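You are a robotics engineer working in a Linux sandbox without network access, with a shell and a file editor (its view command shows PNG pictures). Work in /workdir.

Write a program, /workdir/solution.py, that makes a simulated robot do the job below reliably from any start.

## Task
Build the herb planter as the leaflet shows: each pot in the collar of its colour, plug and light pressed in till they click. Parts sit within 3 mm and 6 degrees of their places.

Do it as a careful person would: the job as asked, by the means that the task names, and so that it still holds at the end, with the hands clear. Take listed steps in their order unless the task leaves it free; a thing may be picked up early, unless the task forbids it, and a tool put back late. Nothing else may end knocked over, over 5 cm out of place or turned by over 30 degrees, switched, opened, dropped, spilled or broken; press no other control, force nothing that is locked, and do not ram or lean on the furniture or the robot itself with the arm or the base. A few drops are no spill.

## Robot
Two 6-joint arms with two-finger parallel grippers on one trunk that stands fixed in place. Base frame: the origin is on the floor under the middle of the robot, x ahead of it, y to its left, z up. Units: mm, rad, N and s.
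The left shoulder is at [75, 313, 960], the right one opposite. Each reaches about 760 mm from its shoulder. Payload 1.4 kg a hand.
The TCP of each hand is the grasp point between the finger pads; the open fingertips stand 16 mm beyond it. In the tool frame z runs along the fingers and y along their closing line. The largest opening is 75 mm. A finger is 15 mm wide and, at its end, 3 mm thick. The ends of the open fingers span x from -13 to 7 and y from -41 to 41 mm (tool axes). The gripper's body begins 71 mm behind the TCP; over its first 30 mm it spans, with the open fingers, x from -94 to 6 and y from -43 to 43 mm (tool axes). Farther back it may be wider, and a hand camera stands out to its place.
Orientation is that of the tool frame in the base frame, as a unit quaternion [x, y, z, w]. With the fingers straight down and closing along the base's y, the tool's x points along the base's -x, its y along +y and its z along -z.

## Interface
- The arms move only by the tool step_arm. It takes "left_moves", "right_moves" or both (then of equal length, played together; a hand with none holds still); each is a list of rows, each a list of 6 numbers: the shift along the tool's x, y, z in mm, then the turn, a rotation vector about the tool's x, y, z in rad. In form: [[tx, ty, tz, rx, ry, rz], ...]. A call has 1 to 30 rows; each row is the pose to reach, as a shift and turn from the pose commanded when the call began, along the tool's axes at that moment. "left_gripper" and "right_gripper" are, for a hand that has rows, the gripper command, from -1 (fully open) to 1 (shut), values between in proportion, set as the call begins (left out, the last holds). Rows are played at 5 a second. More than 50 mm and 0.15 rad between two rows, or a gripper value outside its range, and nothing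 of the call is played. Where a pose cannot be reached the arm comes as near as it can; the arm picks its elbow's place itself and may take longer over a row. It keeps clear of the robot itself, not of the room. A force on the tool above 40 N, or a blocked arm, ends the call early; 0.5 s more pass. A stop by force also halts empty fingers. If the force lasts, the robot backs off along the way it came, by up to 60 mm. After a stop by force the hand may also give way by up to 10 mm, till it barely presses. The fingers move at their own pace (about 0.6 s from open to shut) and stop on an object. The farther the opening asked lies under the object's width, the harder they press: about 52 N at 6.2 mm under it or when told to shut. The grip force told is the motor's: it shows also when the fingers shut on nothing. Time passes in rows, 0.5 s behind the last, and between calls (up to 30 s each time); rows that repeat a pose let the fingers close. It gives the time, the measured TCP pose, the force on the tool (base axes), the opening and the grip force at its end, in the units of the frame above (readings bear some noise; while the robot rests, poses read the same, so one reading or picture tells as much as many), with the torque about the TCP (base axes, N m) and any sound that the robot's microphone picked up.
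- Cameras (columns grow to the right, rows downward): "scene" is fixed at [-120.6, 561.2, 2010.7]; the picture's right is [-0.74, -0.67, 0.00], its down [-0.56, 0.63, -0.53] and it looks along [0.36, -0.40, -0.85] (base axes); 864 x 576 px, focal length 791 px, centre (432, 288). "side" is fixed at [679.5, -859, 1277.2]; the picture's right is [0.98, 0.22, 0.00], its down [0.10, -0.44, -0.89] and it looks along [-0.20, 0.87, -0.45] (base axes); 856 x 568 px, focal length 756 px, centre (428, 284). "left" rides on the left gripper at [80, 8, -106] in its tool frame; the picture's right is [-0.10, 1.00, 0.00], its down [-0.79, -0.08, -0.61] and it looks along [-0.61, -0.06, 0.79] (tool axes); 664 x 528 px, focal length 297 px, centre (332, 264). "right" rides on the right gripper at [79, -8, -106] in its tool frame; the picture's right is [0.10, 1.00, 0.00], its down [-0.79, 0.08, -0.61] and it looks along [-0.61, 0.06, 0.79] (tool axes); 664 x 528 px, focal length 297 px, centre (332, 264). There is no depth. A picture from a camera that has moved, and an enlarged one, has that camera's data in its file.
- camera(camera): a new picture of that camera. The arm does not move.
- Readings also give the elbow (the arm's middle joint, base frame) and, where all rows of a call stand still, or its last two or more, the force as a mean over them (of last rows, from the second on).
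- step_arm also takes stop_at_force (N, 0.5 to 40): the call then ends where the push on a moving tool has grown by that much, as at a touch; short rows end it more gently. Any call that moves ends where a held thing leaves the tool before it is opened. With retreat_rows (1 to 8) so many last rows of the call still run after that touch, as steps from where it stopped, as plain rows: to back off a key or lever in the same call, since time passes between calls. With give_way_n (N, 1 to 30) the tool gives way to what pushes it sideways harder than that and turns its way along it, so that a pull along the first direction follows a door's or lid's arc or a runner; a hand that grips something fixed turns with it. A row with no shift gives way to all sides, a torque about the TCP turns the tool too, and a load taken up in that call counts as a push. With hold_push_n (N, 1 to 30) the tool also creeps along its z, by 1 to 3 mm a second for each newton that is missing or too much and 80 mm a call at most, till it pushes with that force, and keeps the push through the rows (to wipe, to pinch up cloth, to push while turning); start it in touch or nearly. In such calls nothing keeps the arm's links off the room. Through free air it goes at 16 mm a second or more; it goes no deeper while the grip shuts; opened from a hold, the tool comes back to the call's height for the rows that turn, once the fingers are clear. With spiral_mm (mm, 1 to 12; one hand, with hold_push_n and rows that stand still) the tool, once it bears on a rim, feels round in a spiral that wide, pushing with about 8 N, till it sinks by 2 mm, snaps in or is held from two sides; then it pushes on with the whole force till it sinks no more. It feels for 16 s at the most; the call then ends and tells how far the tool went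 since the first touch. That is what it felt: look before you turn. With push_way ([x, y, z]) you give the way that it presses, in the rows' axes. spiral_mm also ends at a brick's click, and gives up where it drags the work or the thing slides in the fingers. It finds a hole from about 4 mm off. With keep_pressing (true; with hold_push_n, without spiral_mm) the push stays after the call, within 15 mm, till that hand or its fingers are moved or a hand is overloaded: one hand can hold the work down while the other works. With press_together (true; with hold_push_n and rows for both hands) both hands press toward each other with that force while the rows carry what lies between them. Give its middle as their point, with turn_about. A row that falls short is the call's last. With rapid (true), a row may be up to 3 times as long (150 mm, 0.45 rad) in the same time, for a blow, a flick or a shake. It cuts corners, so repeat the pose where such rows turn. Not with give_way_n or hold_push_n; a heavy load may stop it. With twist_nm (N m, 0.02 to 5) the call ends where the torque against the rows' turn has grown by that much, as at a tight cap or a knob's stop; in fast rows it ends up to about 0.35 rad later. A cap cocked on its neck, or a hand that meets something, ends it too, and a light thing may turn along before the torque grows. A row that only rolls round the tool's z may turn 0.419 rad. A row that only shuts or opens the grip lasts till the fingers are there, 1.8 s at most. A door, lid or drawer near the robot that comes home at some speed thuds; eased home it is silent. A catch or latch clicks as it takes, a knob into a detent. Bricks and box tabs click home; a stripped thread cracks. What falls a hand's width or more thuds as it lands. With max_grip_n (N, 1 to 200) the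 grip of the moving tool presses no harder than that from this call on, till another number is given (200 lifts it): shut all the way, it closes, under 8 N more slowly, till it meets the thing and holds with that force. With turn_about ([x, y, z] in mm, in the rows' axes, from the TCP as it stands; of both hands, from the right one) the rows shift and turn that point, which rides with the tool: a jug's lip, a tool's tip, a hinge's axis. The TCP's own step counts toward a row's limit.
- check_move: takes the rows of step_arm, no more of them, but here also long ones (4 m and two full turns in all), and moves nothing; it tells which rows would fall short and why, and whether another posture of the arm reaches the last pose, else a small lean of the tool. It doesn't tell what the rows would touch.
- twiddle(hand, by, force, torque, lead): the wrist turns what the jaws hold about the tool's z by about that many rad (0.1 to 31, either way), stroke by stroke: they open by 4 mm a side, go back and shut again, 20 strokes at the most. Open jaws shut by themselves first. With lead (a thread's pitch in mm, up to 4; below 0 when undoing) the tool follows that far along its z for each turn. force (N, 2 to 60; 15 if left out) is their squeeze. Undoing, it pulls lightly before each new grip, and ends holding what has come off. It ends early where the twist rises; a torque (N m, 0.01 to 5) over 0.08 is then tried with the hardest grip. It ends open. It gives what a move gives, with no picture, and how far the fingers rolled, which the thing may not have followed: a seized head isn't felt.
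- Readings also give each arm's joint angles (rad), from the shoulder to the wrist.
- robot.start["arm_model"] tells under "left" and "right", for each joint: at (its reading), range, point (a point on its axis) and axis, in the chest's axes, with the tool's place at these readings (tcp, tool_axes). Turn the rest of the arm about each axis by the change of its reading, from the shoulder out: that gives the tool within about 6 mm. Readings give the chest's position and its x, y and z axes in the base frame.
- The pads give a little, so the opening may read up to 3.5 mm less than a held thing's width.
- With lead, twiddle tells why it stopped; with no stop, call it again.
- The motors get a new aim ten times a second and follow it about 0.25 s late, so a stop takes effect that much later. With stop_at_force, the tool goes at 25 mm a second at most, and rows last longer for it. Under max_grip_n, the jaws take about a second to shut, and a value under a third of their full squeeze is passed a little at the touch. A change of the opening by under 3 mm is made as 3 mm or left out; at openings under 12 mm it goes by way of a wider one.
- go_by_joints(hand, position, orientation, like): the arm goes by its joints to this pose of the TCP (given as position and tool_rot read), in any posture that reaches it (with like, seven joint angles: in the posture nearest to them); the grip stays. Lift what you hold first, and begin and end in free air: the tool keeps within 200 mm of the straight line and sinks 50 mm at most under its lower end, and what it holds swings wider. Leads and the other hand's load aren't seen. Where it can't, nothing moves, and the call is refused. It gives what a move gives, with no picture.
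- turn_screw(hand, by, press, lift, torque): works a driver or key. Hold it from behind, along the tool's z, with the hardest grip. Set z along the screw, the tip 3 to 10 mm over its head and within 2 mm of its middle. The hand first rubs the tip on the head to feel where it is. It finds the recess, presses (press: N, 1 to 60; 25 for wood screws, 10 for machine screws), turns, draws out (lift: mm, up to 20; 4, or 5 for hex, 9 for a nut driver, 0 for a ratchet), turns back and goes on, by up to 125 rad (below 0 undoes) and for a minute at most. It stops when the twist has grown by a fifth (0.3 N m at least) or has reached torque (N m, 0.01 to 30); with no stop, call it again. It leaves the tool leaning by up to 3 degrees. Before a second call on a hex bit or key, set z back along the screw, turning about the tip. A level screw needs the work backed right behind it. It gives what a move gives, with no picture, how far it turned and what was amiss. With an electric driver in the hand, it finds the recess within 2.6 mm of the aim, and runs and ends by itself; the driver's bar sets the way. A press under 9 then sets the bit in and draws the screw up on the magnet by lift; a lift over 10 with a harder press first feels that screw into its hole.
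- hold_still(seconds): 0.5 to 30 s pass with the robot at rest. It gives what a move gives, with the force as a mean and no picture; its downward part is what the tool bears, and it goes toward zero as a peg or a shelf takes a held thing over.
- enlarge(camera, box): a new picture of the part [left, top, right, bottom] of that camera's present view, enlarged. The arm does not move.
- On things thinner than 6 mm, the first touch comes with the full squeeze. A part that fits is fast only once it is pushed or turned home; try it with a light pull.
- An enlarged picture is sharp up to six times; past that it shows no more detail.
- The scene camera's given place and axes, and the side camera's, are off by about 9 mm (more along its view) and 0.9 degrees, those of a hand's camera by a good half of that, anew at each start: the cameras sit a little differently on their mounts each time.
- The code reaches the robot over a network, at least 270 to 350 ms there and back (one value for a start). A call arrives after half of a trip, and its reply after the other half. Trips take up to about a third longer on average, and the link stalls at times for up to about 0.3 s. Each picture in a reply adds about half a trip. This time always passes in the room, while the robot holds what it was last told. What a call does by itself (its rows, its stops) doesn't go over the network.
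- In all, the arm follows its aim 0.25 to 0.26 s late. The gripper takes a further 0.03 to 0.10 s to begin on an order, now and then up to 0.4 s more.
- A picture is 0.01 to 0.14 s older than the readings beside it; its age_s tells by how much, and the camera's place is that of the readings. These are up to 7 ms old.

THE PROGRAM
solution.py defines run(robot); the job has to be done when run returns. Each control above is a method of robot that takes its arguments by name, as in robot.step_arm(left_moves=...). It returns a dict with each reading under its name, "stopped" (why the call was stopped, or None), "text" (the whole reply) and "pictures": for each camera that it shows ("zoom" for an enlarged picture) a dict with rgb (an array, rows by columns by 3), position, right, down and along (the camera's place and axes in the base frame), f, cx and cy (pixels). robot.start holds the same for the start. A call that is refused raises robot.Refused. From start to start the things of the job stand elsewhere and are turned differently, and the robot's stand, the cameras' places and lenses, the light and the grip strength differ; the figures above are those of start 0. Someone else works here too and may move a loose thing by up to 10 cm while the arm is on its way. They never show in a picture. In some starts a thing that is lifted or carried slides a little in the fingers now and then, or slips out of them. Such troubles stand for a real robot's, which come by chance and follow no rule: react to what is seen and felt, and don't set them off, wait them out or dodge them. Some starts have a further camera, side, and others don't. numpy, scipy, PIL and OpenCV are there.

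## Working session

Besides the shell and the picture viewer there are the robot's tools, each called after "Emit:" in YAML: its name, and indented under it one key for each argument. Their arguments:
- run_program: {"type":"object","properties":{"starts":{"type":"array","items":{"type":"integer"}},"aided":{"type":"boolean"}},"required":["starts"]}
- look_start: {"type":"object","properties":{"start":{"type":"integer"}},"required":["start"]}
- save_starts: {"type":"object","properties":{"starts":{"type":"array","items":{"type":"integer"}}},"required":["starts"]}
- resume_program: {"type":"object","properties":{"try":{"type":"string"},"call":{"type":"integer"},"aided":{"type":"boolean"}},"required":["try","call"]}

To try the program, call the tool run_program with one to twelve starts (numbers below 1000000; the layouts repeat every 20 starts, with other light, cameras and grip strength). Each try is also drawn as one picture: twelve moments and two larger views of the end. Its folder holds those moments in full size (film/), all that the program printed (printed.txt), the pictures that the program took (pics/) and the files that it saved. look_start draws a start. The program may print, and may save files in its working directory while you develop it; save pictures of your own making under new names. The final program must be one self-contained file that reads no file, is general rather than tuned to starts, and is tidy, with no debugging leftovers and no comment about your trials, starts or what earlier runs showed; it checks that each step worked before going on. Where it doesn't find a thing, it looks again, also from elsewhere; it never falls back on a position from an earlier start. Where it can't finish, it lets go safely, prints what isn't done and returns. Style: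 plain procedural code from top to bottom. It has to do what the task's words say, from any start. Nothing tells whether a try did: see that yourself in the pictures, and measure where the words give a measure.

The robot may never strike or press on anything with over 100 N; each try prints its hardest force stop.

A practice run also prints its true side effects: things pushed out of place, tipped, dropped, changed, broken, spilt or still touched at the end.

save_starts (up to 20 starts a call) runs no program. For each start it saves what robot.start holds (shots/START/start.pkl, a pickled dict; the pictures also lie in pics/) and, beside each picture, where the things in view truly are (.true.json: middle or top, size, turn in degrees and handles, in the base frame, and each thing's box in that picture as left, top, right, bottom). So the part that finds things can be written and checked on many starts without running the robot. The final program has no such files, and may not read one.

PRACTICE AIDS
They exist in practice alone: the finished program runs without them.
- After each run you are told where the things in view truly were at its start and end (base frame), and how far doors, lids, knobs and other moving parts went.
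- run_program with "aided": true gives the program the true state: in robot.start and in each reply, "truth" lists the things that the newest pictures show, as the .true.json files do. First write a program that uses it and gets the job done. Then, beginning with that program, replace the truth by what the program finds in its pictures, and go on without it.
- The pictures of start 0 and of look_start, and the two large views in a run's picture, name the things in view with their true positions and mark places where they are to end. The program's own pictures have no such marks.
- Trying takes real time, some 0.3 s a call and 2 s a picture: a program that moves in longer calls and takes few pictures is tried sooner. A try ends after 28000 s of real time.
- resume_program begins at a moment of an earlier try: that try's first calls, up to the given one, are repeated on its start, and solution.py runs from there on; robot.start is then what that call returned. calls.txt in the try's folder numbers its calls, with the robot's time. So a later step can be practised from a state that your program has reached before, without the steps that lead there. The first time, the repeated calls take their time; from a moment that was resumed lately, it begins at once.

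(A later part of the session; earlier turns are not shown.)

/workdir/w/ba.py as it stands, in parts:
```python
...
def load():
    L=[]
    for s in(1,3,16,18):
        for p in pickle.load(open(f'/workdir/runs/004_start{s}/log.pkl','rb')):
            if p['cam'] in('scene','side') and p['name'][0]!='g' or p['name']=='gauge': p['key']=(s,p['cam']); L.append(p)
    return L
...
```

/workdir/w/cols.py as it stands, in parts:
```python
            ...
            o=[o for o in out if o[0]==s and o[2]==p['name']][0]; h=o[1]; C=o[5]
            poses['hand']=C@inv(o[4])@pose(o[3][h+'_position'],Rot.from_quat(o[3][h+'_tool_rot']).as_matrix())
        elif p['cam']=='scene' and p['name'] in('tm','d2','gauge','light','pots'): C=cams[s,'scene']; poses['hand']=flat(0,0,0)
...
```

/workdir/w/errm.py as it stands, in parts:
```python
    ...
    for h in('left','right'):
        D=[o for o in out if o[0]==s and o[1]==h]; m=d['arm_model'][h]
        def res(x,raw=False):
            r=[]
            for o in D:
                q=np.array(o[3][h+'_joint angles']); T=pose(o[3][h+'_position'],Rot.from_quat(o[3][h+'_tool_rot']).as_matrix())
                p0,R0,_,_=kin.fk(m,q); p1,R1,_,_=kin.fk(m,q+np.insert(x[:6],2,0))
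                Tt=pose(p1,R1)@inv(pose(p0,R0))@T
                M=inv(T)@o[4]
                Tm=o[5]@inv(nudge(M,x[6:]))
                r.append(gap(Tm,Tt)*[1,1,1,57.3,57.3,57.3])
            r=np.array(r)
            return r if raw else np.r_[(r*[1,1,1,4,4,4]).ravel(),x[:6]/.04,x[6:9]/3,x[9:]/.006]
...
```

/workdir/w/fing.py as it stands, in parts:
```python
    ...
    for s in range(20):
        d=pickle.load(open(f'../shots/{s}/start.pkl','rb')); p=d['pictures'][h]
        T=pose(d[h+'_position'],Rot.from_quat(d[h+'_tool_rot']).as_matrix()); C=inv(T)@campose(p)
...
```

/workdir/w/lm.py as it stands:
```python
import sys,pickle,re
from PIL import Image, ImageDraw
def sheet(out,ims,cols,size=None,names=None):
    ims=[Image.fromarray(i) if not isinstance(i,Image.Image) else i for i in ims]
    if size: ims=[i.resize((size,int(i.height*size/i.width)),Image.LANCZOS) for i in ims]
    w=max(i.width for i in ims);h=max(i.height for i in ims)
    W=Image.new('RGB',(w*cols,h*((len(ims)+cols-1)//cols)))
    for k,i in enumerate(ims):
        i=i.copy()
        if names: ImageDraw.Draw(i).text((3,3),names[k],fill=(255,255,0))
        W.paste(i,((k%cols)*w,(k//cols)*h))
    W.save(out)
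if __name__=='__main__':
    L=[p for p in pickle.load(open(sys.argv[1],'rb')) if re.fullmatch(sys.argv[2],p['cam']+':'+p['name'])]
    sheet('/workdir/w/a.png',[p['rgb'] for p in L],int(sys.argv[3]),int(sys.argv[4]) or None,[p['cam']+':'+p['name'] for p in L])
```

```bash
mkdir -p /workdir/src; cd /workdir/src; cat > p1_model.py <<'EOF'
"""Builds the herb planter: deck, four pots, water gauge, filler plug, light.

The parts' shapes are known; where they are is found in the pictures. Every look
fits the shapes' edges to the pictures, and so corrects the parts' poses, the
cameras' poses and the arms' joint errors together. Units: mm, rad, N.
"""
import itertools

import cv2
import numpy as np
from scipy.spatial import ConvexHull
from scipy.spatial.transform import Rotation

DEG = np.pi / 180
UP = np.array([0., 0., 1.])


class Trouble(Exception):
    """A step that cannot be finished."""


# ---------------------------------------------------------------- poses (4 x 4 matrices)

def turn(vector):
    return cv2.Rodrigues(np.array(vector, float))[0]


def pose(position=(0, 0, 0), axes=np.eye(3)):
    T = np.eye(4)
    T[:3, :3], T[:3, 3] = axes, position
    return T


def upright(x, y, z, yaw=0.):
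    return pose((x, y, z), turn([0, 0, yaw]))


def inverse(T):
    return pose(-T[:3, :3].T @ T[:3, 3], T[:3, :3].T)


def carried(T, points):
    return np.asarray(points, float) @ T[:3, :3].T + T[:3, 3]


def shifted(T, by):
    return pose(T[:3, 3] + by, T[:3, :3])


def as_step(T):
    """A pose as six numbers: its shift and its rotation vector."""
    return np.r_[T[:3, 3], Rotation.from_matrix(T[:3, :3]).as_rotvec()]


def unit(v):
    return v / np.maximum(np.linalg.norm(v, axis=-1, keepdims=True), 1e-9)


def tilt_of(T):
    return np.arccos(np.clip(T[2, 2], -1, 1))


def heading_of(T):
    return np.arctan2(T[1, 0], T[0, 0])


# ---------------------------------------------------------------- shapes

def hull(colour, corners, bevel=0.):
    """A convex solid: the hull of the corners, grown by the bevel."""
    corners = np.array(corners, float)
    h = ConvexHull(corners)
    edges = [corners[np.delete(h.simplices[i], k)]
             for i, near in enumerate(h.neighbors) for k, j in enumerate(near)
             if i < j and h.equations[i, :3] @ h.equations[j, :3] < .9999]
    middle = corners.mean(0)
    return dict(colour=colour, bevel=bevel, edges=edges, middle=middle,
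                planes=np.unique(h.equations.round(6), axis=0) - [0, 0, 0, bevel],
                radius=np.linalg.norm(corners - middle, axis=1).max() + 2 * bevel)


def box(colour, xs, ys, zs, bevel=0.):
    spans = [(min(span) + bevel, max(span) - bevel) for span in (xs, ys, zs)]
    return hull(colour, list(itertools.product(*spans)), bevel)


def drum(colour, zs, radii, bore=0., at=(0, 0), bevel=0.):
    """An upright cylinder or cone, with a bore if one is given."""
    radii = np.broadcast_to(radii, 2).astype(float)
    return dict(colour=colour, bevel=bevel, zs=zs, radii=radii, bore=bore,
                middle=np.r_[at, np.mean(zs)], radius=np.hypot(radii.max(), (zs[1] - zs[0]) / 2))


def ring(radius, z, count=16, at=(0, 0)):
    a = np.arange(count) * 2 * np.pi / count
    return np.c_[at[0] + radius * np.cos(a), at[1] + radius * np.sin(a), np.full(count, z)]


def frame(half_x, half_y, z, at=(0, 0), pitch=20):
    xs, ys = (np.linspace(-h, h, int(2 * h / pitch) + 2) for h in (half_x, half_y))
    points = [(x, y, z) for x in xs for y in ys if abs(x) == half_x or abs(y) == half_y]
    return np.array(points) + np.r_[at, 0]


# Each part's origin is the middle of its foot. The x of trough and deck points to the
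# end with the small holes, their y to the back, where the light's socket is.
COLLARS = {"green": (-125, 0), "purple": (-60, 0), "yellow": (5, 0), "orange": (70, 0)}
POTS = {"parsley pot": "orange", "chive pot": "yellow", "thyme pot": "purple", "basil pot": "green"}
GAUGE_HOLE, PLUG_HOLE, SOCKET = (133, 20), (133, -20), (0, 60.4)
RIM, LEDGE, PLATE, COLLAR, BUSH = 70, 62, 5, 14, 9


def part_shapes():
    shapes = {
        "board": [box("board", (-395, 395), (-165, 165), (-11, 0), .5)],
        "trough": [box("white", (-165, 165), (-50, -46), (0, RIM), 1),
                   box("white", (-165, 165), (46, 50), (0, RIM), 1),
                   box("white", (-165, -161), (-50, 50), (0, RIM), 1),
                   box("white", (161, 165), (-50, 50), (0, RIM), 1),
                   box("white", (-163, 163), (-48, 48), (0, 4)),
                   box("white", (-14.4, 14.4), (49, 70.8), (25, RIM), .5)],
        "deck": [box("deck", (-160, 160), (-45, 45), (0, PLATE))],
        "plug": [drum("blue", (0, 8), (9.2, 10), bevel=.3), drum("blue", (8, 21.2), 13.3, bevel=1)],
        "gauge": [drum("white", (0, 45), 6, bevel=.5), drum("white", (45, 58), 10.5, bevel=.5),
                  drum("glass", (58, 85.6), 6, bevel=.5)],
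        "gauge holder": [drum("wood", (0, 46), 13.6, bevel=.5)],
        "light": [box("metal", (-9.8, 9.8), (-5.9, 5.9), (0, 170.5), .8),
                  box("white", (-9.8, 9.8), (-50, 5.9), (170.5, 180), 2),
                  box("white", (-95.1, 95.1), (-76.2, -45), (168.4, 182.2), 5)],
        "light holder": [box("wood", (-16, 16), (-14.5, 14.5), (0, 35), .5)]}
    for pot, colour in POTS.items():
        shapes["deck"] += [drum("dark", (0, PLATE - .01), 22.1, 22, COLLARS[colour]),
                           drum(colour, (PLATE, COLLAR), 25.9, 22, COLLARS[colour], .4)]
        shapes[pot] = [drum(colour, (0, 45), (16.5, 21.3)), drum(colour, (45, 60), 25.45, 22.3, bevel=.5),
                       drum("soil", (46, 56), 22.4)]
    for at, bore in ((GAUGE_HOLE, 6.5), (PLUG_HOLE, 10.5)):
        shapes["deck"] += [drum("dark", (0, BUSH - .5), bore + .1, bore, at),
                           drum("deck", (PLATE, BUSH), bore + 4, bore + .05, at)]
    shapes["deck"][0]["holes"] = [(s["middle"], s["bore"]) for s in shapes["deck"] if s["colour"] == "dark"]
    return shapes


# A finger's end: x and z of its corners in the tool frame, and its thickness there.
FINGER_END = [(-7.5, 16, 2.5), (3.5, 16, 2.5), (5.5, -12, 8), (-31, -12, 8)]
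FINGER_ROOT = [(5.5, -12, 8), (-31, -12, 8), (7, -66, 30), (-97, -66, 30), (-97, -56, 30)]


def hand_shapes(opening, margin):
    shapes = [hull("robot", [(x, side * (opening / 2 + y), z) for x, z, thick in outline for y in (0, thick)], margin)
              for outline in (FINGER_END, FINGER_ROOT) for side in (1, -1)]
    return shapes + [box("robot", (-96, 8), (-46, 46), (-92, -66)), box("robot", (-92, -10), (-36, 36), (-205, -92)),
                     box("robot", (-10, 80), (-12, 12), (-128, -116)), box("robot", (82, 103), (-22, 22), (-135, -108))]


# Colours: log brightness and its spread; log red/green and log blue/green; their spread
# along and across the way of growing saturation.
COLOURS = {"white": (5.4, .22, .01, -.03, .05, .045), "deck": (4.7, .42, .03, -.03, .05, .045),
           "dark": (3.7, .35, .02, -.04, .09, .06), "robot": (3.9, .4, .02, -.02, .06, .05),
           "board": (4.9, .4, .16, -.25, .06, .045), "wood": (4.9, .3, .24, -.44, .07, .045),
           "soil": (4.3, .4, .17, -.22, .09, .06), "red": (4.9, .35, .55, -.03, .16, .07),
           "green": (4.7, .55, -.46, -.6, .2, .08), "purple": (4.6, .6, .35, .47, .15, .07),
           "yellow": (4.9, .45, .15, -1., .22, .08), "orange": (4.45, .5, .71, -.8, .2, .09),
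           "blue": (4.8, .45, -.52, .39, .15, .08)}


def part_marks():
    """For each part: groups of points that show a colour (True) or do not show it (False)."""
    marks = {
        "board": [("board", True, frame(385, 155, 0, pitch=30)), ("board", False, frame(412, 182, 0, pitch=30))],
        "trough": [("white", True, np.vstack([frame(161, 46, RIM), frame(161, 46, 3)])),
                   ("white", False, np.vstack([frame(172, 57, RIM), frame(172, 57, 0)]))],
        "deck": [(colour, True, ring(24, COLLAR, at=at)) for colour, at in COLLARS.items()]
        + [("deck", True, frame(154, 39, PLATE))],
        "plug": [("blue", True, np.vstack([ring(10, 21, 8), ring(5, 15, 4)])), ("blue", False, ring(22, 16))],
        "gauge": [("white", True, ring(8, 57, 8)), ("red", True, ring(1, 70, 3)),
                  ("white", False, ring(20, 52)), ("red", False, ring(13, 70))],
        "light": [("white", True, frame(89, 11, 180, (0, -60.6), 12)), ("white", True, frame(5, 18, 178, (0, -18), 8)),
                  ("white", False, frame(104, 26, 176, (0, -60.6), 12)), ("white", False, frame(19, 10, 176, (0, -10), 8))]}
    for pot, colour in POTS.items():
        marks[pot] = [(colour, True, ring(24, 59)), (colour, False, ring(14, 60)), (colour, False, ring(36, 56)),
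                      ("soil", True, ring(15, 58))]
    return marks


MARKS = part_marks()


def ray_to_solid(solid, eye, ways):
    """How far each ray goes till it meets the solid (inf where it misses)."""
    if "planes" in solid:
        normals, offsets = solid["planes"][:, :3], solid["planes"][:, 3]
        slope = ways @ normals.T + 1e-12
        t = -(normals @ eye + offsets) / slope
        enter, leave = np.where(slope < 0, t, -np.inf).max(1), np.where(slope > 0, t, np.inf).min(1)
        met = (enter < leave) & (enter > 0)
        for middle, bore in solid.get("holes", ()):
            met &= np.linalg.norm((eye + enter[:, None] * ways - middle)[:, :2], axis=1) > bore + .01
        return np.where(met, enter, np.inf)
    (z0, z1), (r0, r1), bore = solid["zs"], solid["radii"], solid["bore"]
    eye = eye - np.r_[solid["middle"][:2], z0]
    found = []
    for z, radius in ((0, r0), (z1 - z0, r1)):
        t = (z - eye[2]) / (ways[:, 2] + 1e-12)
        off = np.linalg.norm(eye[:2] + t[:, None] * ways[:, :2], axis=1)
        found.append(np.where((off <= radius) & (off >= bore), t, np.inf))
    for radius, taper, sign in ((r0, (r1 - r0) / (z1 - z0), -1), (bore, 0, 1))[:2 if bore else 1]:
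        level = radius + taper * eye[2]
        a = ways[:, 0] ** 2 + ways[:, 1] ** 2 - (taper * ways[:, 2]) ** 2 + 1e-12
        b = ways[:, :2] @ eye[:2] - taper * level * ways[:, 2]
        root = b * b - a * (eye[:2] @ eye[:2] - level * level)
        t = (-b + sign * np.sqrt(np.maximum(root, 0))) / a
        z = eye[2] + t * ways[:, 2]
        found.append(np.where((root > 0) & (z >= 0) & (z <= z1 - z0), t, np.inf))
    return np.where(np.array(found) > 0, found, np.inf).min(0)


def distance_to_solid(solid, points):
    """About how far each point lies outside the solid (below 0: inside)."""
    if "planes" in solid:
        over = points @ solid["planes"][:, :3].T + solid["planes"][:, 3]
    else:
        off = np.linalg.norm(points[:, :2] - solid["middle"][:2], axis=1)
        over = np.c_[off - np.interp(points[:, 2], solid["zs"], solid["radii"]),
                     solid["zs"][0] - points[:, 2], points[:, 2] - solid["zs"][1]]
    two = np.sort(over, axis=1)[:, -2:]
    return np.where(two[:, 0] > 0, np.minimum(np.hypot(*two.T), 1.25 * two[:, 1]), two[:, 1])


def edge_points(solid, eye, pitch):
    """Points along the solid's edges and outline as seen from the eye: places, tangents, edge numbers."""
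    bevel, lines, runs = solid["bevel"], solid.get("edges", []), []
    if "zs" in solid:
        (z0, z1), (r0, r1), bore, at = solid["zs"], solid["radii"], solid["bore"], solid["middle"][:2]
        ends = [(r0 - bevel, z0 + bevel), (r1 - bevel, z1 - bevel)]
        for radius, z in ends + [(bore + bevel, z) for _, z in ends if bore]:
            circle = ring(1, 0, max(12, int(2 * np.pi * radius / pitch)))
            runs.append((circle * radius + np.r_[at, z], np.cross(UP, circle)))
        e = eye - np.r_[at, z0]
        half = np.arccos(np.clip((r0 + (r1 - r0) / (z1 - z0) * e[2]) / np.hypot(*e[:2]), -1, 1))
        lines = [np.array([np.r_[at + radius * np.array([np.cos(a), np.sin(a)]), z] for radius, z in ends])
                 for a in np.arctan2(e[1], e[0]) + np.array([-half, half])]
    for a, b in lines:
        count = max(2, int(np.linalg.norm(b - a) / pitch))
        share = (np.arange(count) + .5) / count * .92 + .04
        runs.append((a + share[:, None] * (b - a), np.tile(unit(b - a), (count, 1))))
    return (np.vstack([r[0] for r in runs]), np.vstack([r[1] for r in runs]),
            np.concatenate([np.full(len(r[0]), k) for k, r in enumerate(runs)]))


# ---------------------------------------------------------------- the arms

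SIDES = {"left": 1, "right": -1}
OTHER = {"left": "right", "right": "left"}
UPPER_ARM, FOREARM, FOREARM_SLANT = 264., np.hypot(245, 60), np.arctan2(60, 245)
SHOULDER_OUT, WRIST, WRIST_TO_TCP = 20., 74., np.array([44., 0, 166.3])
TOOL_AHEAD = np.array([[0, 0, 1], [0, 1, 0], [-1, 0, 0.]])
JOINT_LOW = np.array([-2.5, -1.45, .72, -1.5, -1.42, -1.98])   # the elbow keeps some bend
JOINT_HIGH = np.array([2.5, 2., 2.6, 1.5, 1.42, 1.98])
BASE = {}


def arm_chain(hand, q):
    """The tool's pose at the joint angles q, and each joint's point and axis."""
    base = turn([0, 0, q[0]])
    upper = base @ turn([0, q[1], 0])
    fore = upper @ turn([0, q[2] - FOREARM_SLANT, 0])
    wrist = upper @ turn([0, q[2] + q[3] - np.pi / 2, 0])
    tool = wrist @ turn([0, 0, q[4]]) @ TOOL_AHEAD @ turn([0, 0, q[5]])
    points = np.cumsum([BASE[hand], base[:, 0] * SHOULDER_OUT, upper[:, 2] * UPPER_ARM, fore[:, 2] * FOREARM,
                        wrist[:, 0] * WRIST, np.zeros(3)], axis=0)
    axes = np.array([UP, base[:, 1], base[:, 1], base[:, 1], wrist[:, 2], tool[:, 2]])
    return pose(points[5] + tool @ WRIST_TO_TCP, tool), points, axes


def joints_for(hand, T):
    """Joint angles for a tool pose; out of reach, the elbow comes out straight."""
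    w = T[:3, 3] - T[:3, :3] @ WRIST_TO_TCP - BASE[hand]
    swing = np.arctan2(w[1], w[0])
    tool = turn([0, 0, -swing]) @ T[:3, :3]
    pitch, yaw = np.arctan2(-tool[2, 2], tool[0, 2]), np.arcsin(np.clip(tool[1, 2], -1, 1))
    rest = (turn([0, pitch, 0]) @ turn([0, 0, yaw]) @ TOOL_AHEAD).T @ tool
    out, up = np.hypot(w[0], w[1]) - SHOULDER_OUT - WRIST * np.cos(pitch), w[2] + WRIST * np.sin(pitch)
    bend = np.arccos(np.clip((out ** 2 + up ** 2 - UPPER_ARM ** 2 - FOREARM ** 2) / (2 * UPPER_ARM * FOREARM), -1, 1))
    shoulder = np.arctan2(out, up) - np.arctan2(FOREARM * np.sin(bend), UPPER_ARM + FOREARM * np.cos(bend))
    elbow = bend + FOREARM_SLANT
    return np.array([swing, shoulder, elbow, pitch - shoulder - elbow + np.pi / 2, yaw,
                     np.arctan2(rest[1, 0], rest[0, 0])])


def jacobian(hand, q):
    """Speed of the TCP and turn of the tool (base axes) for each joint."""
    T, points, axes = arm_chain(hand, q)
    return np.vstack([np.cross(axes, T[:3, 3] - points).T, axes.T])


def leaning(heading, lean):
    """Tool axes with the closing line level and the fingers leaning from straight down toward the heading."""
    return turn([0, 0, heading]) @ turn([0, -lean, 0]) @ np.diag([-1., 1, -1])


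EOF
cat > p2_world.py <<'EOF'
# ---------------------------------------------------------------- what is known of the world
# Every thing has a pose in its parent's frame and six unknowns (for an arm: its joint
# errors). DOUBT is the covariance of all the unknowns.

THINGS = ["left", "right", "left camera", "right camera", "scene camera", "side camera", *part_shapes()]
SLOT = {name: slice(6 * k, 6 * k + 6) for k, name in enumerate(THINGS)}
DOUBT = np.zeros((6 * len(THINGS),) * 2)
POSE, PARENT, SHAPES = {}, {}, {}
READ, JOINTS, JOINT_ERROR, COMMAND, GRIP, LAST_VIEW = {}, {}, {}, {}, {}, {}
HEARD = []


def where(name):
    if name in SIDES:
        return arm_chain(name, JOINTS[name] + JOINT_ERROR[name])[0]
    return POSE[name] if PARENT[name] is None else where(PARENT[name]) @ POSE[name]


def twists(name):
    """How the thing moves (speed at the base's origin, turn) with each unknown."""
    if name in SIDES:
        motion = np.zeros((6, len(DOUBT)))
        _, points, axes = arm_chain(name, JOINTS[name] + JOINT_ERROR[name])
        motion[:, SLOT[name]] = np.vstack([np.cross(points, axes).T, axes.T])
        return motion
    motion = twists(PARENT[name]) if PARENT[name] else np.zeros((6, len(DOUBT)))
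    T = where(name)
    motion[:, SLOT[name]] = np.block([[T[:3, :3], np.cross(T[:3, 3], T[:3, :3].T).T], [np.zeros((3, 3)), T[:3, :3]]])
    return motion


def loosen(name, shift, angle):
    """Admits that the thing may have moved by so many mm and degrees (one number, or one for each axis)."""
    DOUBT[SLOT[name], SLOT[name]] += np.diag(np.r_[np.broadcast_to(shift, 3), np.broadcast_to(angle, 3) * DEG] ** 2)


def loosen_arm(hand, shift, angle):
    to_joints = np.linalg.pinv(jacobian(hand, JOINTS[hand]) / np.r_[[shift] * 3, [angle * DEG] * 3][:, None])
    DOUBT[SLOT[hand], SLOT[hand]] += to_joints @ to_joints.T


def set_thing(name, parent, T, shift, angle):
    """Puts a thing at the pose T (base frame); from now on it moves with the parent."""
    PARENT[name], POSE[name] = parent, inverse(where(parent)) @ T if parent else T
    DOUBT[SLOT[name], :] = DOUBT[:, SLOT[name]] = 0
    loosen(name, shift, angle)


def forget(name):
    POSE.pop(name, None)
    PARENT.pop(name, None)


def placed_things():
    return [name for name in SHAPES if name in SIDES or name in POSE]


def correct(change):
    for name in THINGS:
        step = change[SLOT[name]]
        if name in SIDES:
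            JOINT_ERROR[name] = JOINT_ERROR[name] + step
        elif name in POSE:
            POSE[name] = POSE[name] @ pose(step[:3], turn(step[3:]))


def take_readings(reply):
    READ.update(reply)
    HEARD.append(reply["text"])
    for hand, side in SIDES.items():
        q = reply[hand + "_joint angles"]
        q = np.array([-side * q[0], q[1], q[3], q[4], side * (q[5] - np.pi / 2), -side * q[6]])
        q = joints_for(hand, pose(reply[hand + "_position"], arm_chain(hand, q)[0][:3, :3]))
        moved = np.abs(q - JOINTS.get(hand, q))
        DOUBT[SLOT[hand], SLOT[hand]] += np.diag((np.minimum(moved, .004) * [.4, .4, .4, .7, .7, .7]) ** 2
                                                 + moved * .004 ** 2)
        JOINTS[hand] = q
        SHAPES[hand] = hand_shapes(reply[hand + "_grip_width"], 1.)


def camera_pose(picture):
    axes = Rotation.from_matrix(np.c_[picture["right"], picture["down"], picture["along"]])
    return pose(picture["position"], axes.as_matrix())


def start_world(start):
    for table in (POSE, PARENT, SHAPES, READ, JOINTS, LAST_VIEW, HEARD):
        table.clear()
    DOUBT[:] = 0
    SHAPES.update(part_shapes())
    for hand in SIDES:
        points = np.array(start["arm_model"][hand]["point"])
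        BASE[hand] = np.r_[points[0, :2], points[1, 2]] + start["chest position"]
        JOINT_ERROR[hand], GRIP[hand] = np.zeros(6), -1.
    take_readings(start)
    for hand in SIDES:
        COMMAND[hand] = JOINTS[hand]
        loosen_arm(hand, 6, 3)
    for camera, picture in start["pictures"].items():
        on_hand = camera in SIDES
        set_thing(camera + " camera", camera if on_hand else None, camera_pose(picture),
                  4 if on_hand else 10, .4 if on_hand else .8)
        LAST_VIEW[camera] = dict(picture, camera=camera)


# ---------------------------------------------------------------- pictures

def photograph(robot, camera):
    LAST_VIEW[camera] = dict(robot.camera(camera=camera)["pictures"][camera], camera=camera)
    return LAST_VIEW[camera]


def pixels_of(picture, points):
    """Column, row and depth of points (base frame) in the picture."""
    local = carried(inverse(where(picture["camera"] + " camera")), points)
    centre = np.array([picture["cx"], picture["cy"]]) - .5
    return local[..., :2] / np.maximum(local[..., 2:], 1.) * picture["f"] + centre, local[..., 2]


def in_picture(picture, points, border=3):
    pixels, depth = pixels_of(picture, points)
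    size = np.array(picture["rgb"].shape[1::-1])
    return (pixels > border).all(-1) & (pixels < size - 1 - border).all(-1) & (depth > 15)


def close_up(robot, camera, point, radius):
    """An enlarged picture of what lies within the radius round the point."""
    view = LAST_VIEW[camera]
    size = np.array(view["rgb"].shape[1::-1])
    middle, depth = pixels_of(view, point)
    half = size / 2 * np.clip(2 * radius * view["f"] / max(depth, 1) / size[1], 1 / 5, 1)
    middle = np.clip(middle, half, size - half)
    reply = robot.enlarge(camera=camera, box=[int(v) for v in np.r_[middle - half, middle + half]])
    return dict(reply["pictures"]["zoom"], camera=camera)


def first_hits(eye, ways, names):
    """For each ray: the distance to the first solid and that solid's number (-1: none); and the solids."""
    nearest, number, solids = np.full(len(ways), np.inf), np.full(len(ways), -1), []
    for name in names:
        T = where(name)
        own_eye, own_ways = carried(inverse(T), eye), ways @ T[:3, :3]
        for solid in SHAPES[name]:
            to_middle = solid["middle"] - own_eye
            near = np.nonzero(to_middle @ to_middle - (own_ways @ to_middle) ** 2 < (solid["radius"] + .5) ** 2)[0]
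            if len(near):
                t = ray_to_solid(solid, own_eye, own_ways[near])
                first = t < nearest[near]
                nearest[near[first]], number[near[first]] = t[first], len(solids)
            solids.append(solid)
    return nearest, number, solids


def rays_through(picture, pixels):
    flat = (pixels - [picture["cx"] - .5, picture["cy"] - .5]) / picture["f"]
    return unit(np.c_[flat, np.ones(len(flat))]) @ where(picture["camera"] + " camera")[:3, :3].T


def colour_gap(rgb, colour):
    """How unlike the colour each pixel is, in spreads. Glass, metal and the unknown look like anything."""
    if colour not in COLOURS:
        return np.full(rgb.shape[:-1], 2.5)
    bright, bright_spread, red, blue, along, across = COLOURS[colour]
    logs = np.log(rgb + 12.)
    a, b = logs[..., 0] - logs[..., 1] - red, logs[..., 2] - logs[..., 1] - blue
    c, s = unit(np.array([red, blue]))
    return np.sqrt(((logs.mean(-1) - bright) / bright_spread) ** 2
                   + ((a * c + b * s) / along) ** 2 + ((b * c - a * s) / across) ** 2)


def sample(image, pixels):
    pixels = pixels.astype(np.float32)
    return cv2.remap(image, pixels[..., 0], pixels[..., 1], cv2.INTER_LINEAR)


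def expected_edges(picture, names):
    """Points where the picture should show a colour edge of the named things, as a dict of arrays."""
    C = where(picture["camera"] + " camera")
    eye, things, rows = C[:3, 3], placed_things(), []
    for number, (name, solid) in enumerate((name, solid) for name in things for solid in SHAPES[name]):
        if name not in names:
            continue
        T = where(name)
        own_eye = carried(inverse(T), eye)
        pitch = np.clip(7 * np.linalg.norm(own_eye - solid["middle"]) / picture["f"], 1.2, 8)
        points, tangents, edge = edge_points(solid, own_eye, pitch)
        for sign in (1, -1):
            outward = sign * unit(np.cross(tangents, points - own_eye))
            X = carried(T, points + solid["bevel"] * outward)
            columns = [X, tangents @ T[:3, :3].T, outward @ T[:3, :3].T, np.full(len(X), number), edge + 40 * number,
                       np.full(len(X), solid["bevel"]), np.full(len(X), THINGS.index(name))]
            shown = in_picture(picture, X)
            rows.append([column[shown] for column in columns])
    X, tangents, outward, number, edge, bevel, thing = (np.concatenate(column) for column in zip(*rows))
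    pixel, depth = pixels_of(picture, X)
    normal = unit(pixels_of(picture, X + .1 * tangents)[0] - pixel) @ [[0, 1], [-1, 0]]
    normal *= np.sign(((pixels_of(picture, X + .1 * outward)[0] - pixel) * normal).sum(1))[:, None]
    scale, far = picture["f"] / depth, np.linalg.norm(X - eye, axis=1)
    aside = np.maximum(1., (.3 + .45 * bevel) * scale)[:, None] * normal
    t, hit, solids = first_hits(eye, rays_through(picture, np.vstack([pixel - aside, pixel + aside, pixel])), things)
    t, hit = t.reshape(3, -1), hit.reshape(3, -1)
    inner, outer = np.array([s["colour"] for s in solids] + ["unknown"])[hit[:2]]
    keep = ((hit[0] == number) & (inner != outer) & (outer != "robot") & (np.abs(t[0] - far) < 25 + 5 * bevel)
            & (t[2] > far - 2 - 4 * bevel) & (t[1] > far - 6 - 4 * bevel) & (inner != "dark"))
    table = dict(X=X, pixel=pixel, normal=normal, scale=scale, edge=edge, thing=thing, inner=inner, outer=outer)
    return {key: value[keep] for key, value in table.items()}


def edge_candidates(picture, edges, reach, most=5):
    """The likeliest real edges across each expected one: their offsets in pixels and their merits."""
    if "smooth" not in picture:
        picture["smooth"] = cv2.GaussianBlur(picture["rgb"].astype(np.float32), (0, 0), .7)
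    steps = np.arange(-np.ceil(reach.max()) - 4, np.ceil(reach.max()) + 4.1, .5)
    line = edges["pixel"][:, None] + steps[None, :, None] * edges["normal"][:, None]
    along = (edges["normal"] @ [[0, 1], [-1, 0]])[:, None]
    rgb = sum(sample(picture["smooth"], line + k * along) for k in (-1.3, 0, 1.3)) / 3
    gaps = np.zeros((2,) + rgb.shape[:2])
    for gap, colours in zip(gaps, (edges["inner"], edges["outer"])):
        for colour in set(colours):
            gap[colours == colour] = np.minimum(colour_gap(rgb[colours == colour], colour), 9)
    strength = np.linalg.norm(rgb[:, 5:-1] - rgb[:, 1:-5], axis=2)
    before, here, after = strength[:, :-2], strength[:, 1:-1], strength[:, 2:]
    inside, outside = gaps[:, :, :-8], gaps[:, :, 8:]
    change = outside[0] - inside[0] + inside[1] - outside[1]
    change[~np.isin(edges["inner"], list(COLOURS))] += 1.5
    merit = (np.clip(change / 4, 0, 1) * np.clip((here - 8) / 25, 0, 1)
             / (1 + (inside[0] / 4.5) ** 4) / (1 + (outside[1] / 6) ** 4))
    merit *= (here >= before) & (here > after) & (np.abs(steps[4:-4]) <= reach[:, None])
    offset = steps[4:-4] + .25 * np.clip((before - after) / np.minimum(before - 2 * here + after, -1e-6), -1, 1)
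    best = np.argsort(-merit, axis=1)[:, :most]
    return np.take_along_axis(offset, best, 1), np.take_along_axis(merit, best, 1)


def pixel_slopes(picture, edges):
    """How far each expected edge moves across itself, in pixels, with each unknown."""
    camera = picture["camera"] + " camera"
    C = where(camera)
    local = carried(inverse(C), edges["X"])
    g = np.c_[edges["normal"], -(edges["normal"] * local[:, :2]).sum(1) / local[:, 2]] @ C[:3, :3].T
    g = np.c_[g, np.cross(edges["X"], g)] * edges["scale"][:, None]
    slopes = np.zeros((len(g), len(DOUBT)))
    for k in set(edges["thing"]):
        slopes[edges["thing"] == k] = g[edges["thing"] == k] @ (twists(THINGS[k]) - twists(camera))
    return slopes


def best_match(A, offsets, merits, noise, weight, done, starts):
    """Finds the change y that brings the most edges (A y) onto candidates; y + done has a unit prior."""
    def refine(y, blurs):
        for blur in blurs:
            spread = np.hypot(noise, blur * np.linalg.norm(A, axis=1))
            miss = offsets - (A @ y)[:, None]
            pull = merits / (1 + (miss / (2 * spread[:, None])) ** 2) ** 2
            w = pull.max(1) * weight / spread ** 2
            target = np.take_along_axis(offsets, pull.argmax(1)[:, None], 1)[:, 0]
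            information = A.T @ (A * w[:, None]) + np.eye(len(y))
            y = np.linalg.solve(information, A.T @ (w * target) - done)
        return 3 * (pull.max(1) * weight).sum() - ((y + done) ** 2).sum() / 2, y, information

    guesses = np.random.default_rng(0).normal(size=(starts, A.shape[1]))
    found = [refine(np.zeros(A.shape[1]), blurs) for blurs in ([.03, .01, 0, 0], [.3, .2, .1, .06, .03, .01, 0, 0])]
    found += [refine(guess, [.3, .2, .1, .06, .03, .01, 0, 0]) for guess in guesses]
    return max(found, key=lambda f: f[0])[1:]


def fit(pictures, names, rounds=3):
    """Corrects the world by the pictures. Tells, for each named thing, the share of its edges that were found."""
    names = [name for name in names if name in placed_things()]
    scales = np.sqrt(np.diag(DOUBT)) + 1e-9
    values, vectors = np.linalg.eigh(DOUBT / np.outer(scales, scales))
    root = scales[:, None] * vectors[:, values > 1e-9] * np.sqrt(values[values > 1e-9])
    done, left_over = np.zeros(root.shape[1]), np.eye(root.shape[1])
    for round_ in range(rounds):
        rows = []
        for picture in pictures:
            edges = picture["edges"] = expected_edges(picture, names)
            if len(edges["X"]) < 5:
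                continue
            A = pixel_slopes(picture, edges) @ root
            noise = np.hypot(.3, .15 * edges["scale"])
            spread = np.linalg.norm(A, axis=1) * .4 ** round_
            offsets, merits = edge_candidates(picture, edges, np.minimum(3 * spread + 3 * noise + 1.5, 90))
            _, group, count = np.unique(edges["edge"], return_inverse=True, return_counts=True)
            rows.append((A, offsets, merits, noise, count[group] ** -.5, edges["thing"]))
        if not rows:
            return {name: 0. for name in names}
        A, offsets, merits, noise, weight, thing = (np.concatenate(column) for column in zip(*rows))
        values, vectors = np.linalg.eigh(A.T @ (A * (weight / noise ** 2)[:, None]))
        seen = vectors[:, values > .01]
        y, information = best_match(A @ seen, offsets, merits, noise, weight, done @ seen, 24 if round_ == 0 else 0)
        correct(root @ seen @ y)
        done += seen @ y
        left_over = np.eye(len(done)) + seen @ (np.linalg.inv(information) - np.eye(len(y))) @ seen.T
    DOUBT[:] = root @ left_over @ root.T
    found = ((np.abs(offsets - (A @ seen @ y)[:, None]) < 3 * noise[:, None]) & (merits > .15)).any(1)
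    return {name: found[thing == THINGS.index(name)].sum() / ((thing == THINGS.index(name)).sum() + 8) for name in names}


def search(picture, name, base, half_size, pitch, headings):
    """The part's likeliest poses in the picture, best first, as (score, pose).

    They are sought upright on the plane of the pose `base`, within half_size round its origin."""
    points = np.vstack([group[2] for group in MARKS[name]])
    pad = int(np.hypot(points[:, 0], points[:, 1]).max() / pitch) + 2
    nx, ny = (int(h / pitch) for h in half_size)
    grid = np.stack(np.meshgrid(np.arange(-nx - pad, nx + pad + 1), np.arange(-ny - pad, ny + pad + 1), [0],
                                indexing="ij"), -1)[:, :, 0] * float(pitch)
    layers = {}
    for colour, _, group in MARKS[name]:
        if colour not in picture:
            picture[colour] = (1 / (1 + (colour_gap(picture["rgb"], colour) / 2.8) ** 6)).astype(np.float32)
        for z in set(group[:, 2]):
            layers[colour, z] = sample(picture[colour], pixels_of(picture, carried(base, grid + z * UP))[0])
    found = []
    for heading in headings:
        score = 1.
        for colour, shows, group in MARKS[name]:
            cells = np.round(group @ turn([0, 0, heading]).T / pitch).astype(int) + pad
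            share = sum(layers[colour, z][i:i + 2 * nx + 1, j:j + 2 * ny + 1]
                        for (i, j, _), z in zip(cells, group[:, 2])) / len(group)
            score = score * (share if shows else 1 - share)
        for _ in range(3):
            i, j = np.unravel_index(score.argmax(), score.shape)
            found.append((score[i, j] ** (1 / len(MARKS[name])),
                          base @ upright((i - nx) * pitch, (j - ny) * pitch, 0, heading)))
            score[max(i - 8, 0):i + 9, max(j - 8, 0):j + 9] = 0
    return sorted(found, key=lambda f: -f[0])


EOF
cat > ../w/mk.sh <<'EOF'
cat /workdir/src/p[0-9]*.py > /workdir/w/sol.py
EOF
cd ../w; sh mk.sh; cat > dbg.py <<'EOF'
import numpy as np, cv2, pickle
import sol as S
from lm import sheet
np.set_printoptions(precision=2,suppress=True,linewidth=200)
def overlay(p,names=None,k=1):
    E=S.expected_edges(p,names or [n for n in S.placed_things() if n not in S.SIDES])
    im=cv2.resize(p['rgb'],None,fx=k,fy=k,interpolation=cv2.INTER_CUBIC)
    if len(E['X'])==0: return im
    noise=np.hypot(.3,.15*E['scale']); o,m=S.edge_candidates(p,E,3*noise+1.5); ok=((np.abs(o)<3*noise[:,None])&(m>.15)).any(1)
    for u,g in zip(E['pixel'],ok):
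        cv2.circle(im,tuple(np.round(((u+.5)*k-.5)*16).astype(int).tolist()),18,(0,255,255) if g else (255,0,0),-1,cv2.LINE_AA,4)
    return im
def six(T): return np.r_[T[:3,3],np.degrees(S.as_step(T)[3:])].round(2)
def fmt(d): return ' '.join(f'{k.split()[0][:5]}{"H" if "holder" in k else ""}:{v:.2f}' for k,v in d.items())
EOF
cat > t2.py <<'EOF'
from dbg import *
import time
H=np.arange(0,360,5)*S.DEG
for s in range(20):
    st=pickle.load(open(f'../shots/{s}/start.pkl','rb')); S.start_world(st); t0=time.time()
    if s==0: print([ (S.where(h)[:3,3]-st[h+'_position']).round(2) for h in S.SIDES], six(S.POSE['left camera']))
    p=S.LAST_VIEW['scene']
    b=max((S.search(p,'board',S.upright(550,0,z),(250,350),8,H[:36])[0] for z in range(660,880,20)),key=lambda f:f[0])
    S.set_thing('board',None,b[1],(10,10,15),(0,0,3)); r0=S.fit([p],['board'])
    B=S.where('board'); o=f'{s} board {b[0]:.2f} {six(b[1])[[0,1,2,5]]} {six(B)[[0,1,2,5]]} {fmt(r0)} |'
    for n,z,hs in(('trough',0,H[:36]),('deck',12,H),('light',0,H),('gauge',2,[0]),('plug',0,[0]),*[(n,0,[0]) for n in S.POTS]):
        f=S.search(p,n,S.shifted(B,z*S.UP),(395,165),3,hs)
        o+=f' {n[:3]} {f[0][0]:.2f} {f[0][1][:2,3].round().astype(int)}'+(f'{np.degrees(S.heading_of(f[0][1])):.0f}' if len(hs)>1 else f'/{f[1][0]:.2f}')
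    print(o,'%.1fs'%(time.time()-t0))
EOF
python3 t2.py
```

```text
[array([0., 0., 0.]), array([-0.,  0.,  0.])] [  80.18    7.45 -107.51  -28.4   -31.33   91.79]
0 board 0.88 [582. -48. 780.  90.] [581.23 -51.01 772.78  90.79] board:0.76 | tro 0.71 [608 -51]91 dec 0.87 [572 198]1 lig 0.71 [ 657 -338]-89 gau 0.89 [606 303]/0.67 plu 0.99 [ 537 -301]/0.25 par 0.72 [531 302]/0.68 chi 0.77 [560 207]/0.69 thy 0.78 [494 206]/0.71 bas 0.90 [431 205]/0.67 0.8s
1 board 0.89 [566. -64. 760.  90.] [561.68 -68.6  752.02  90.36] board:0.83 | tro 0.71 [589 -68]90 dec 0.80 [557 180]0 lig 0.75 [ 636 -356]-90 gau 0.92 [592 289]/0.65 plu 0.93 [ 515 -318]/0.56 par 0.77 [517 285]/0.69 chi 0.73 [551 204]/0.67 thy 0.83 [433 285]/0.79 bas 0.76 [422 204]/0.64 0.8s
2 board 0.86 [542. -72. 740.  90.] [542.59 -71.82 759.78  90.27] board:0.82 | tro 0.69 [570 -69]90 dec 0.82 [541 177]0 lig 0.81 [ 628 -359]-90 gau 0.90 [574 282]/0.64 plu 0.99 [ 499 -321]/0.37 par 0.80 [502 282]/0.70 chi 0.78 [538 189]/0.67 thy 0.87 [475 189]/0.85 bas 0.79 [412 189]/0.65 0.8s
3 board 0.89 [550. -40. 720.  90.] [550.71 -48.45 741.22  90.29] board:0.85 | tro 0.80 [584 -48]90 dec 0.51 [547 195]0 lig 0.75 [ 642 -345]-100 gau 0.85 [582 291]/0.64 plu 1.00 [ 507 -301]/0.28 par 0.65 [480 212]/0.64 chi 0.73 [ 432 -295]/0.68 thy 0.68 [423 302]/0.63 bas 0.79 [ 432 -379]/0.67 0.7s
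4 board 0.92 [566. -64. 760.  90.] [565.71 -65.91 760.14  90.97] board:0.86 | tro 0.71 [593 -65]91 dec 0.77 [558 183]1 lig 0.81 [ 643 -353]-89 gau 0.88 [590 289]/0.71 plu 0.99 [ 522 -316]/0.43 par 0.73 [515 287]/0.72 chi 0.79 [552 192]/0.71 thy 0.88 [486 194]/0.83 bas 0.89 [423 193]/0.72 0.7s
5 board 0.94 [542. -72. 760.  90.] [545.38 -69.29 765.01  89.63] board:0.86 | tro 0.71 [572 -69]90 dec 0.90 [544 180]-0 lig 0.84 [ 616 -358]-90 gau 0.89 [578 285]/0.63 plu 0.99 [ 496 -318]/0.36 par 0.73 [506 285]/0.69 chi 0.75 [535 189]/0.65 thy 0.92 [472 189]/0.81 bas 0.91 [409 190]/0.68 0.8s
6 board 0.89 [558. -32. 780.  90.] [564.13 -42.24 774.13  90.49] board:0.78 | tro 0.64 [419  83]165 dec 0.50 [556 207]0 lig 0.79 [ 639 -330]-90 gau 0.88 [591 312]/0.67 plu 0.99 [ 518 -292]/0.30 par 0.75 [519 311]/0.67 chi 0.77 [547 216]/0.67 thy 0.84 [432 308]/0.64 bas 0.66 [424 215]/0.66 0.7s
7 board 0.90 [582. -88. 700.  90.] [573.07 -77.5  736.55  89.64] board:0.78 | tro 0.71 [600 -78]90 dec 0.94 [569 172]-0 lig 0.79 [ 643 -366]-90 gau 0.91 [605 276]/0.66 plu 0.99 [ 523 -326]/0.30 par 0.71 [533 277]/0.68 chi 0.69 [557 181]/0.65 thy 0.87 [497 181]/0.78 bas 0.82 [431 181]/0.63 0.7s
8 board 0.93 [542. -80. 760.  90.] [544.59 -75.96 762.6   89.64] board:0.85 | tro 0.71 [572 -76]90 dec 0.90 [540 173]-0 lig 0.84 [ 621 -364]-90 gau 0.90 [580 278]/0.64 plu 0.99 [ 495 -325]/0.32 par 0.73 [505 278]/0.69 chi 0.73 [534 188]/0.65 thy 0.91 [471 186]/0.80 bas 0.88 [408 186]/0.64 0.8s
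9 board 0.80 [566. -56. 760.  90.] [562.8  -58.42 758.02  89.97] board:0.58 | tro 0.65 [590 -61]90 dec 0.23 [569 179]120 lig 0.83 [ 635 -349]-90 gau 0.89 [596 290]/0.71 plu 1.00 [ 518 -313]/0.23 par 0.66 [545 236]/0.66 chi 0.72 [ 443 -307]/0.67 thy 0.67 [437 293]/0.64 bas 0.73 [ 440 -391]/0.64 0.8s
10 board 0.94 [542. -96. 740.  90.] [541.52 -94.99 743.39  89.14] board:0.89 | tro 0.72 [572 -95]89 dec 0.76 [542 154]-1 lig 0.84 [ 618 -384]-91 gau 0.91 [583 258]/0.67 plu 0.98 [ 493 -343]/0.43 par 0.72 [505 260]/0.68 chi 0.82 [539 166]/0.73 thy 0.91 [476 167]/0.84 bas 0.92 [413 168]/0.71 0.8s
11 board 0.84 [542. -80. 760.  90.] [549.24 -81.51 747.91  89.57] board:0.85 | tro 0.64 [576 -82]90 dec 0.54 [548 165]-0 lig 0.84 [ 625 -370]-90 gau 0.85 [585 269]/0.61 plu 0.99 [ 499 -330]/0.27 par 0.72 [510 270]/0.69 chi 0.71 [545 174]/0.65 thy 0.79 [423 270]/0.78 bas 0.64 [416 172]/0.64 0.7s
12 board 0.83 [534. -80. 760.  90.] [538.77 -74.3  762.62  89.48] board:0.65 | tro 0.65 [605  -9]89 dec 0.66 [538 169]-1 lig 0.84 [ 620 -369]-91 gau 0.92 [575 270]/0.67 plu 1.00 [ 491 -329]/0.25 par 0.66 [448 200]/0.65 chi 0.66 [ 417 -322]/0.62 thy 0.68 [416 281]/0.63 bas 0.77 [ 416 -409]/0.64 0.7s
13 board 0.86 [542. -88. 760.  90.] [541.48 -83.67 755.38  89.02] board:0.78 | tro 0.63 [572 -81]89 dec 0.60 [543 165]-1 lig 0.80 [ 612 -373]-91 gau 0.90 [581 270]/0.67 plu 0.98 [ 492 -332]/0.42 par 0.77 [506 271]/0.69 chi 0.78 [540 177]/0.68 thy 0.85 [422 272]/0.76 bas 0.65 [ 444 -373]/0.64 0.7s
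14 board 0.80 [566. -24. 680.  90.] [560.84 -35.02 715.15  90.22] board:0.73 | tro 0.63 [594 -38]90 dec 0.39 [557 202]0 lig 0.70 [ 634 -335]-95 gau 0.86 [592 313]/0.72 plu 0.98 [ 514 -293]/0.31 par 0.62 [521 232]/0.62 chi 0.63 [ 436 -288]/0.63 thy 0.68 [433 318]/0.61 bas 0.73 [ 439 -371]/0.65 0.8s
15 board 0.80 [534. -48. 720.  90.] [534.74 -56.27 742.2   91.11] board:0.71 | tro 0.67 [565 -59]91 dec 0.75 [527 187]1 lig 0.82 [ 621 -346]-89 gau 0.90 [561 292]/0.74 plu 1.00 [ 492 -312]/0.29 par 0.66 [511 249]/0.65 chi 0.73 [ 417 -305]/0.67 thy 0.72 [402 295]/0.64 bas 0.75 [ 418 -392]/0.67 0.8s
16 board 0.89 [566. -96. 760.  90.] [564.53 -92.18 757.42  91.01] board:0.93 | tro 0.90 [594 -89]91 dec 0.74 [560 166]1 lig 0.73 [ 653 -364]-89 gau 0.94 [594 268]/0.67 plu 0.92 [ 524 -342]/0.71 par 0.68 [516 264]/0.68 chi 0.73 [566 187]/0.65 thy 0.82 [432 263]/0.80 bas 0.78 [443 191]/0.63 0.8s
17 board 0.92 [574. -72. 740.  90.] [566.36 -69.1  752.86  90.41] board:0.87 | tro 0.71 [593 -66]90 dec 0.91 [565 180]0 lig 0.77 [ 643 -357]-90 gau 0.92 [597 288]/0.64 plu 0.93 [ 523 -318]/0.56 par 0.76 [525 285]/0.69 chi 0.68 [558 204]/0.66 thy 0.84 [438 284]/0.77 bas 0.76 [429 203]/0.63 0.8s
18 board 0.78 [558. -64. 740.  90.] [558.04 -65.76 747.85  89.85] board:0.63 | tro 0.66 [585 -69]90 dec 0.42 [556 177]-0 lig 0.77 [ 629 -363]-90 gau 0.89 [592 282]/0.65 plu 1.00 [ 509 -321]/0.32 par 0.66 [469 204]/0.65 chi 0.68 [ 458 -360]/0.68 thy 0.70 [433 289]/0.62 bas 0.77 [ 437 -398]/0.68 0.8s
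19 board 0.93 [ 590. -104.  740.   90.] [579.83 -97.53 754.16  91.06] board:0.92 | tro 0.73 [613 -94]91 dec 0.93 [575 154]1 lig 0.79 [ 660 -384]-89 gau 0.89 [606 260]/0.67 plu 0.97 [ 539 -344]/0.39 par 0.79 [534 256]/0.69 chi 0.77 [572 169]/0.67 thy 0.86 [447 254]/0.86 bas 0.85 [446 170]/0.64 0.8s
```

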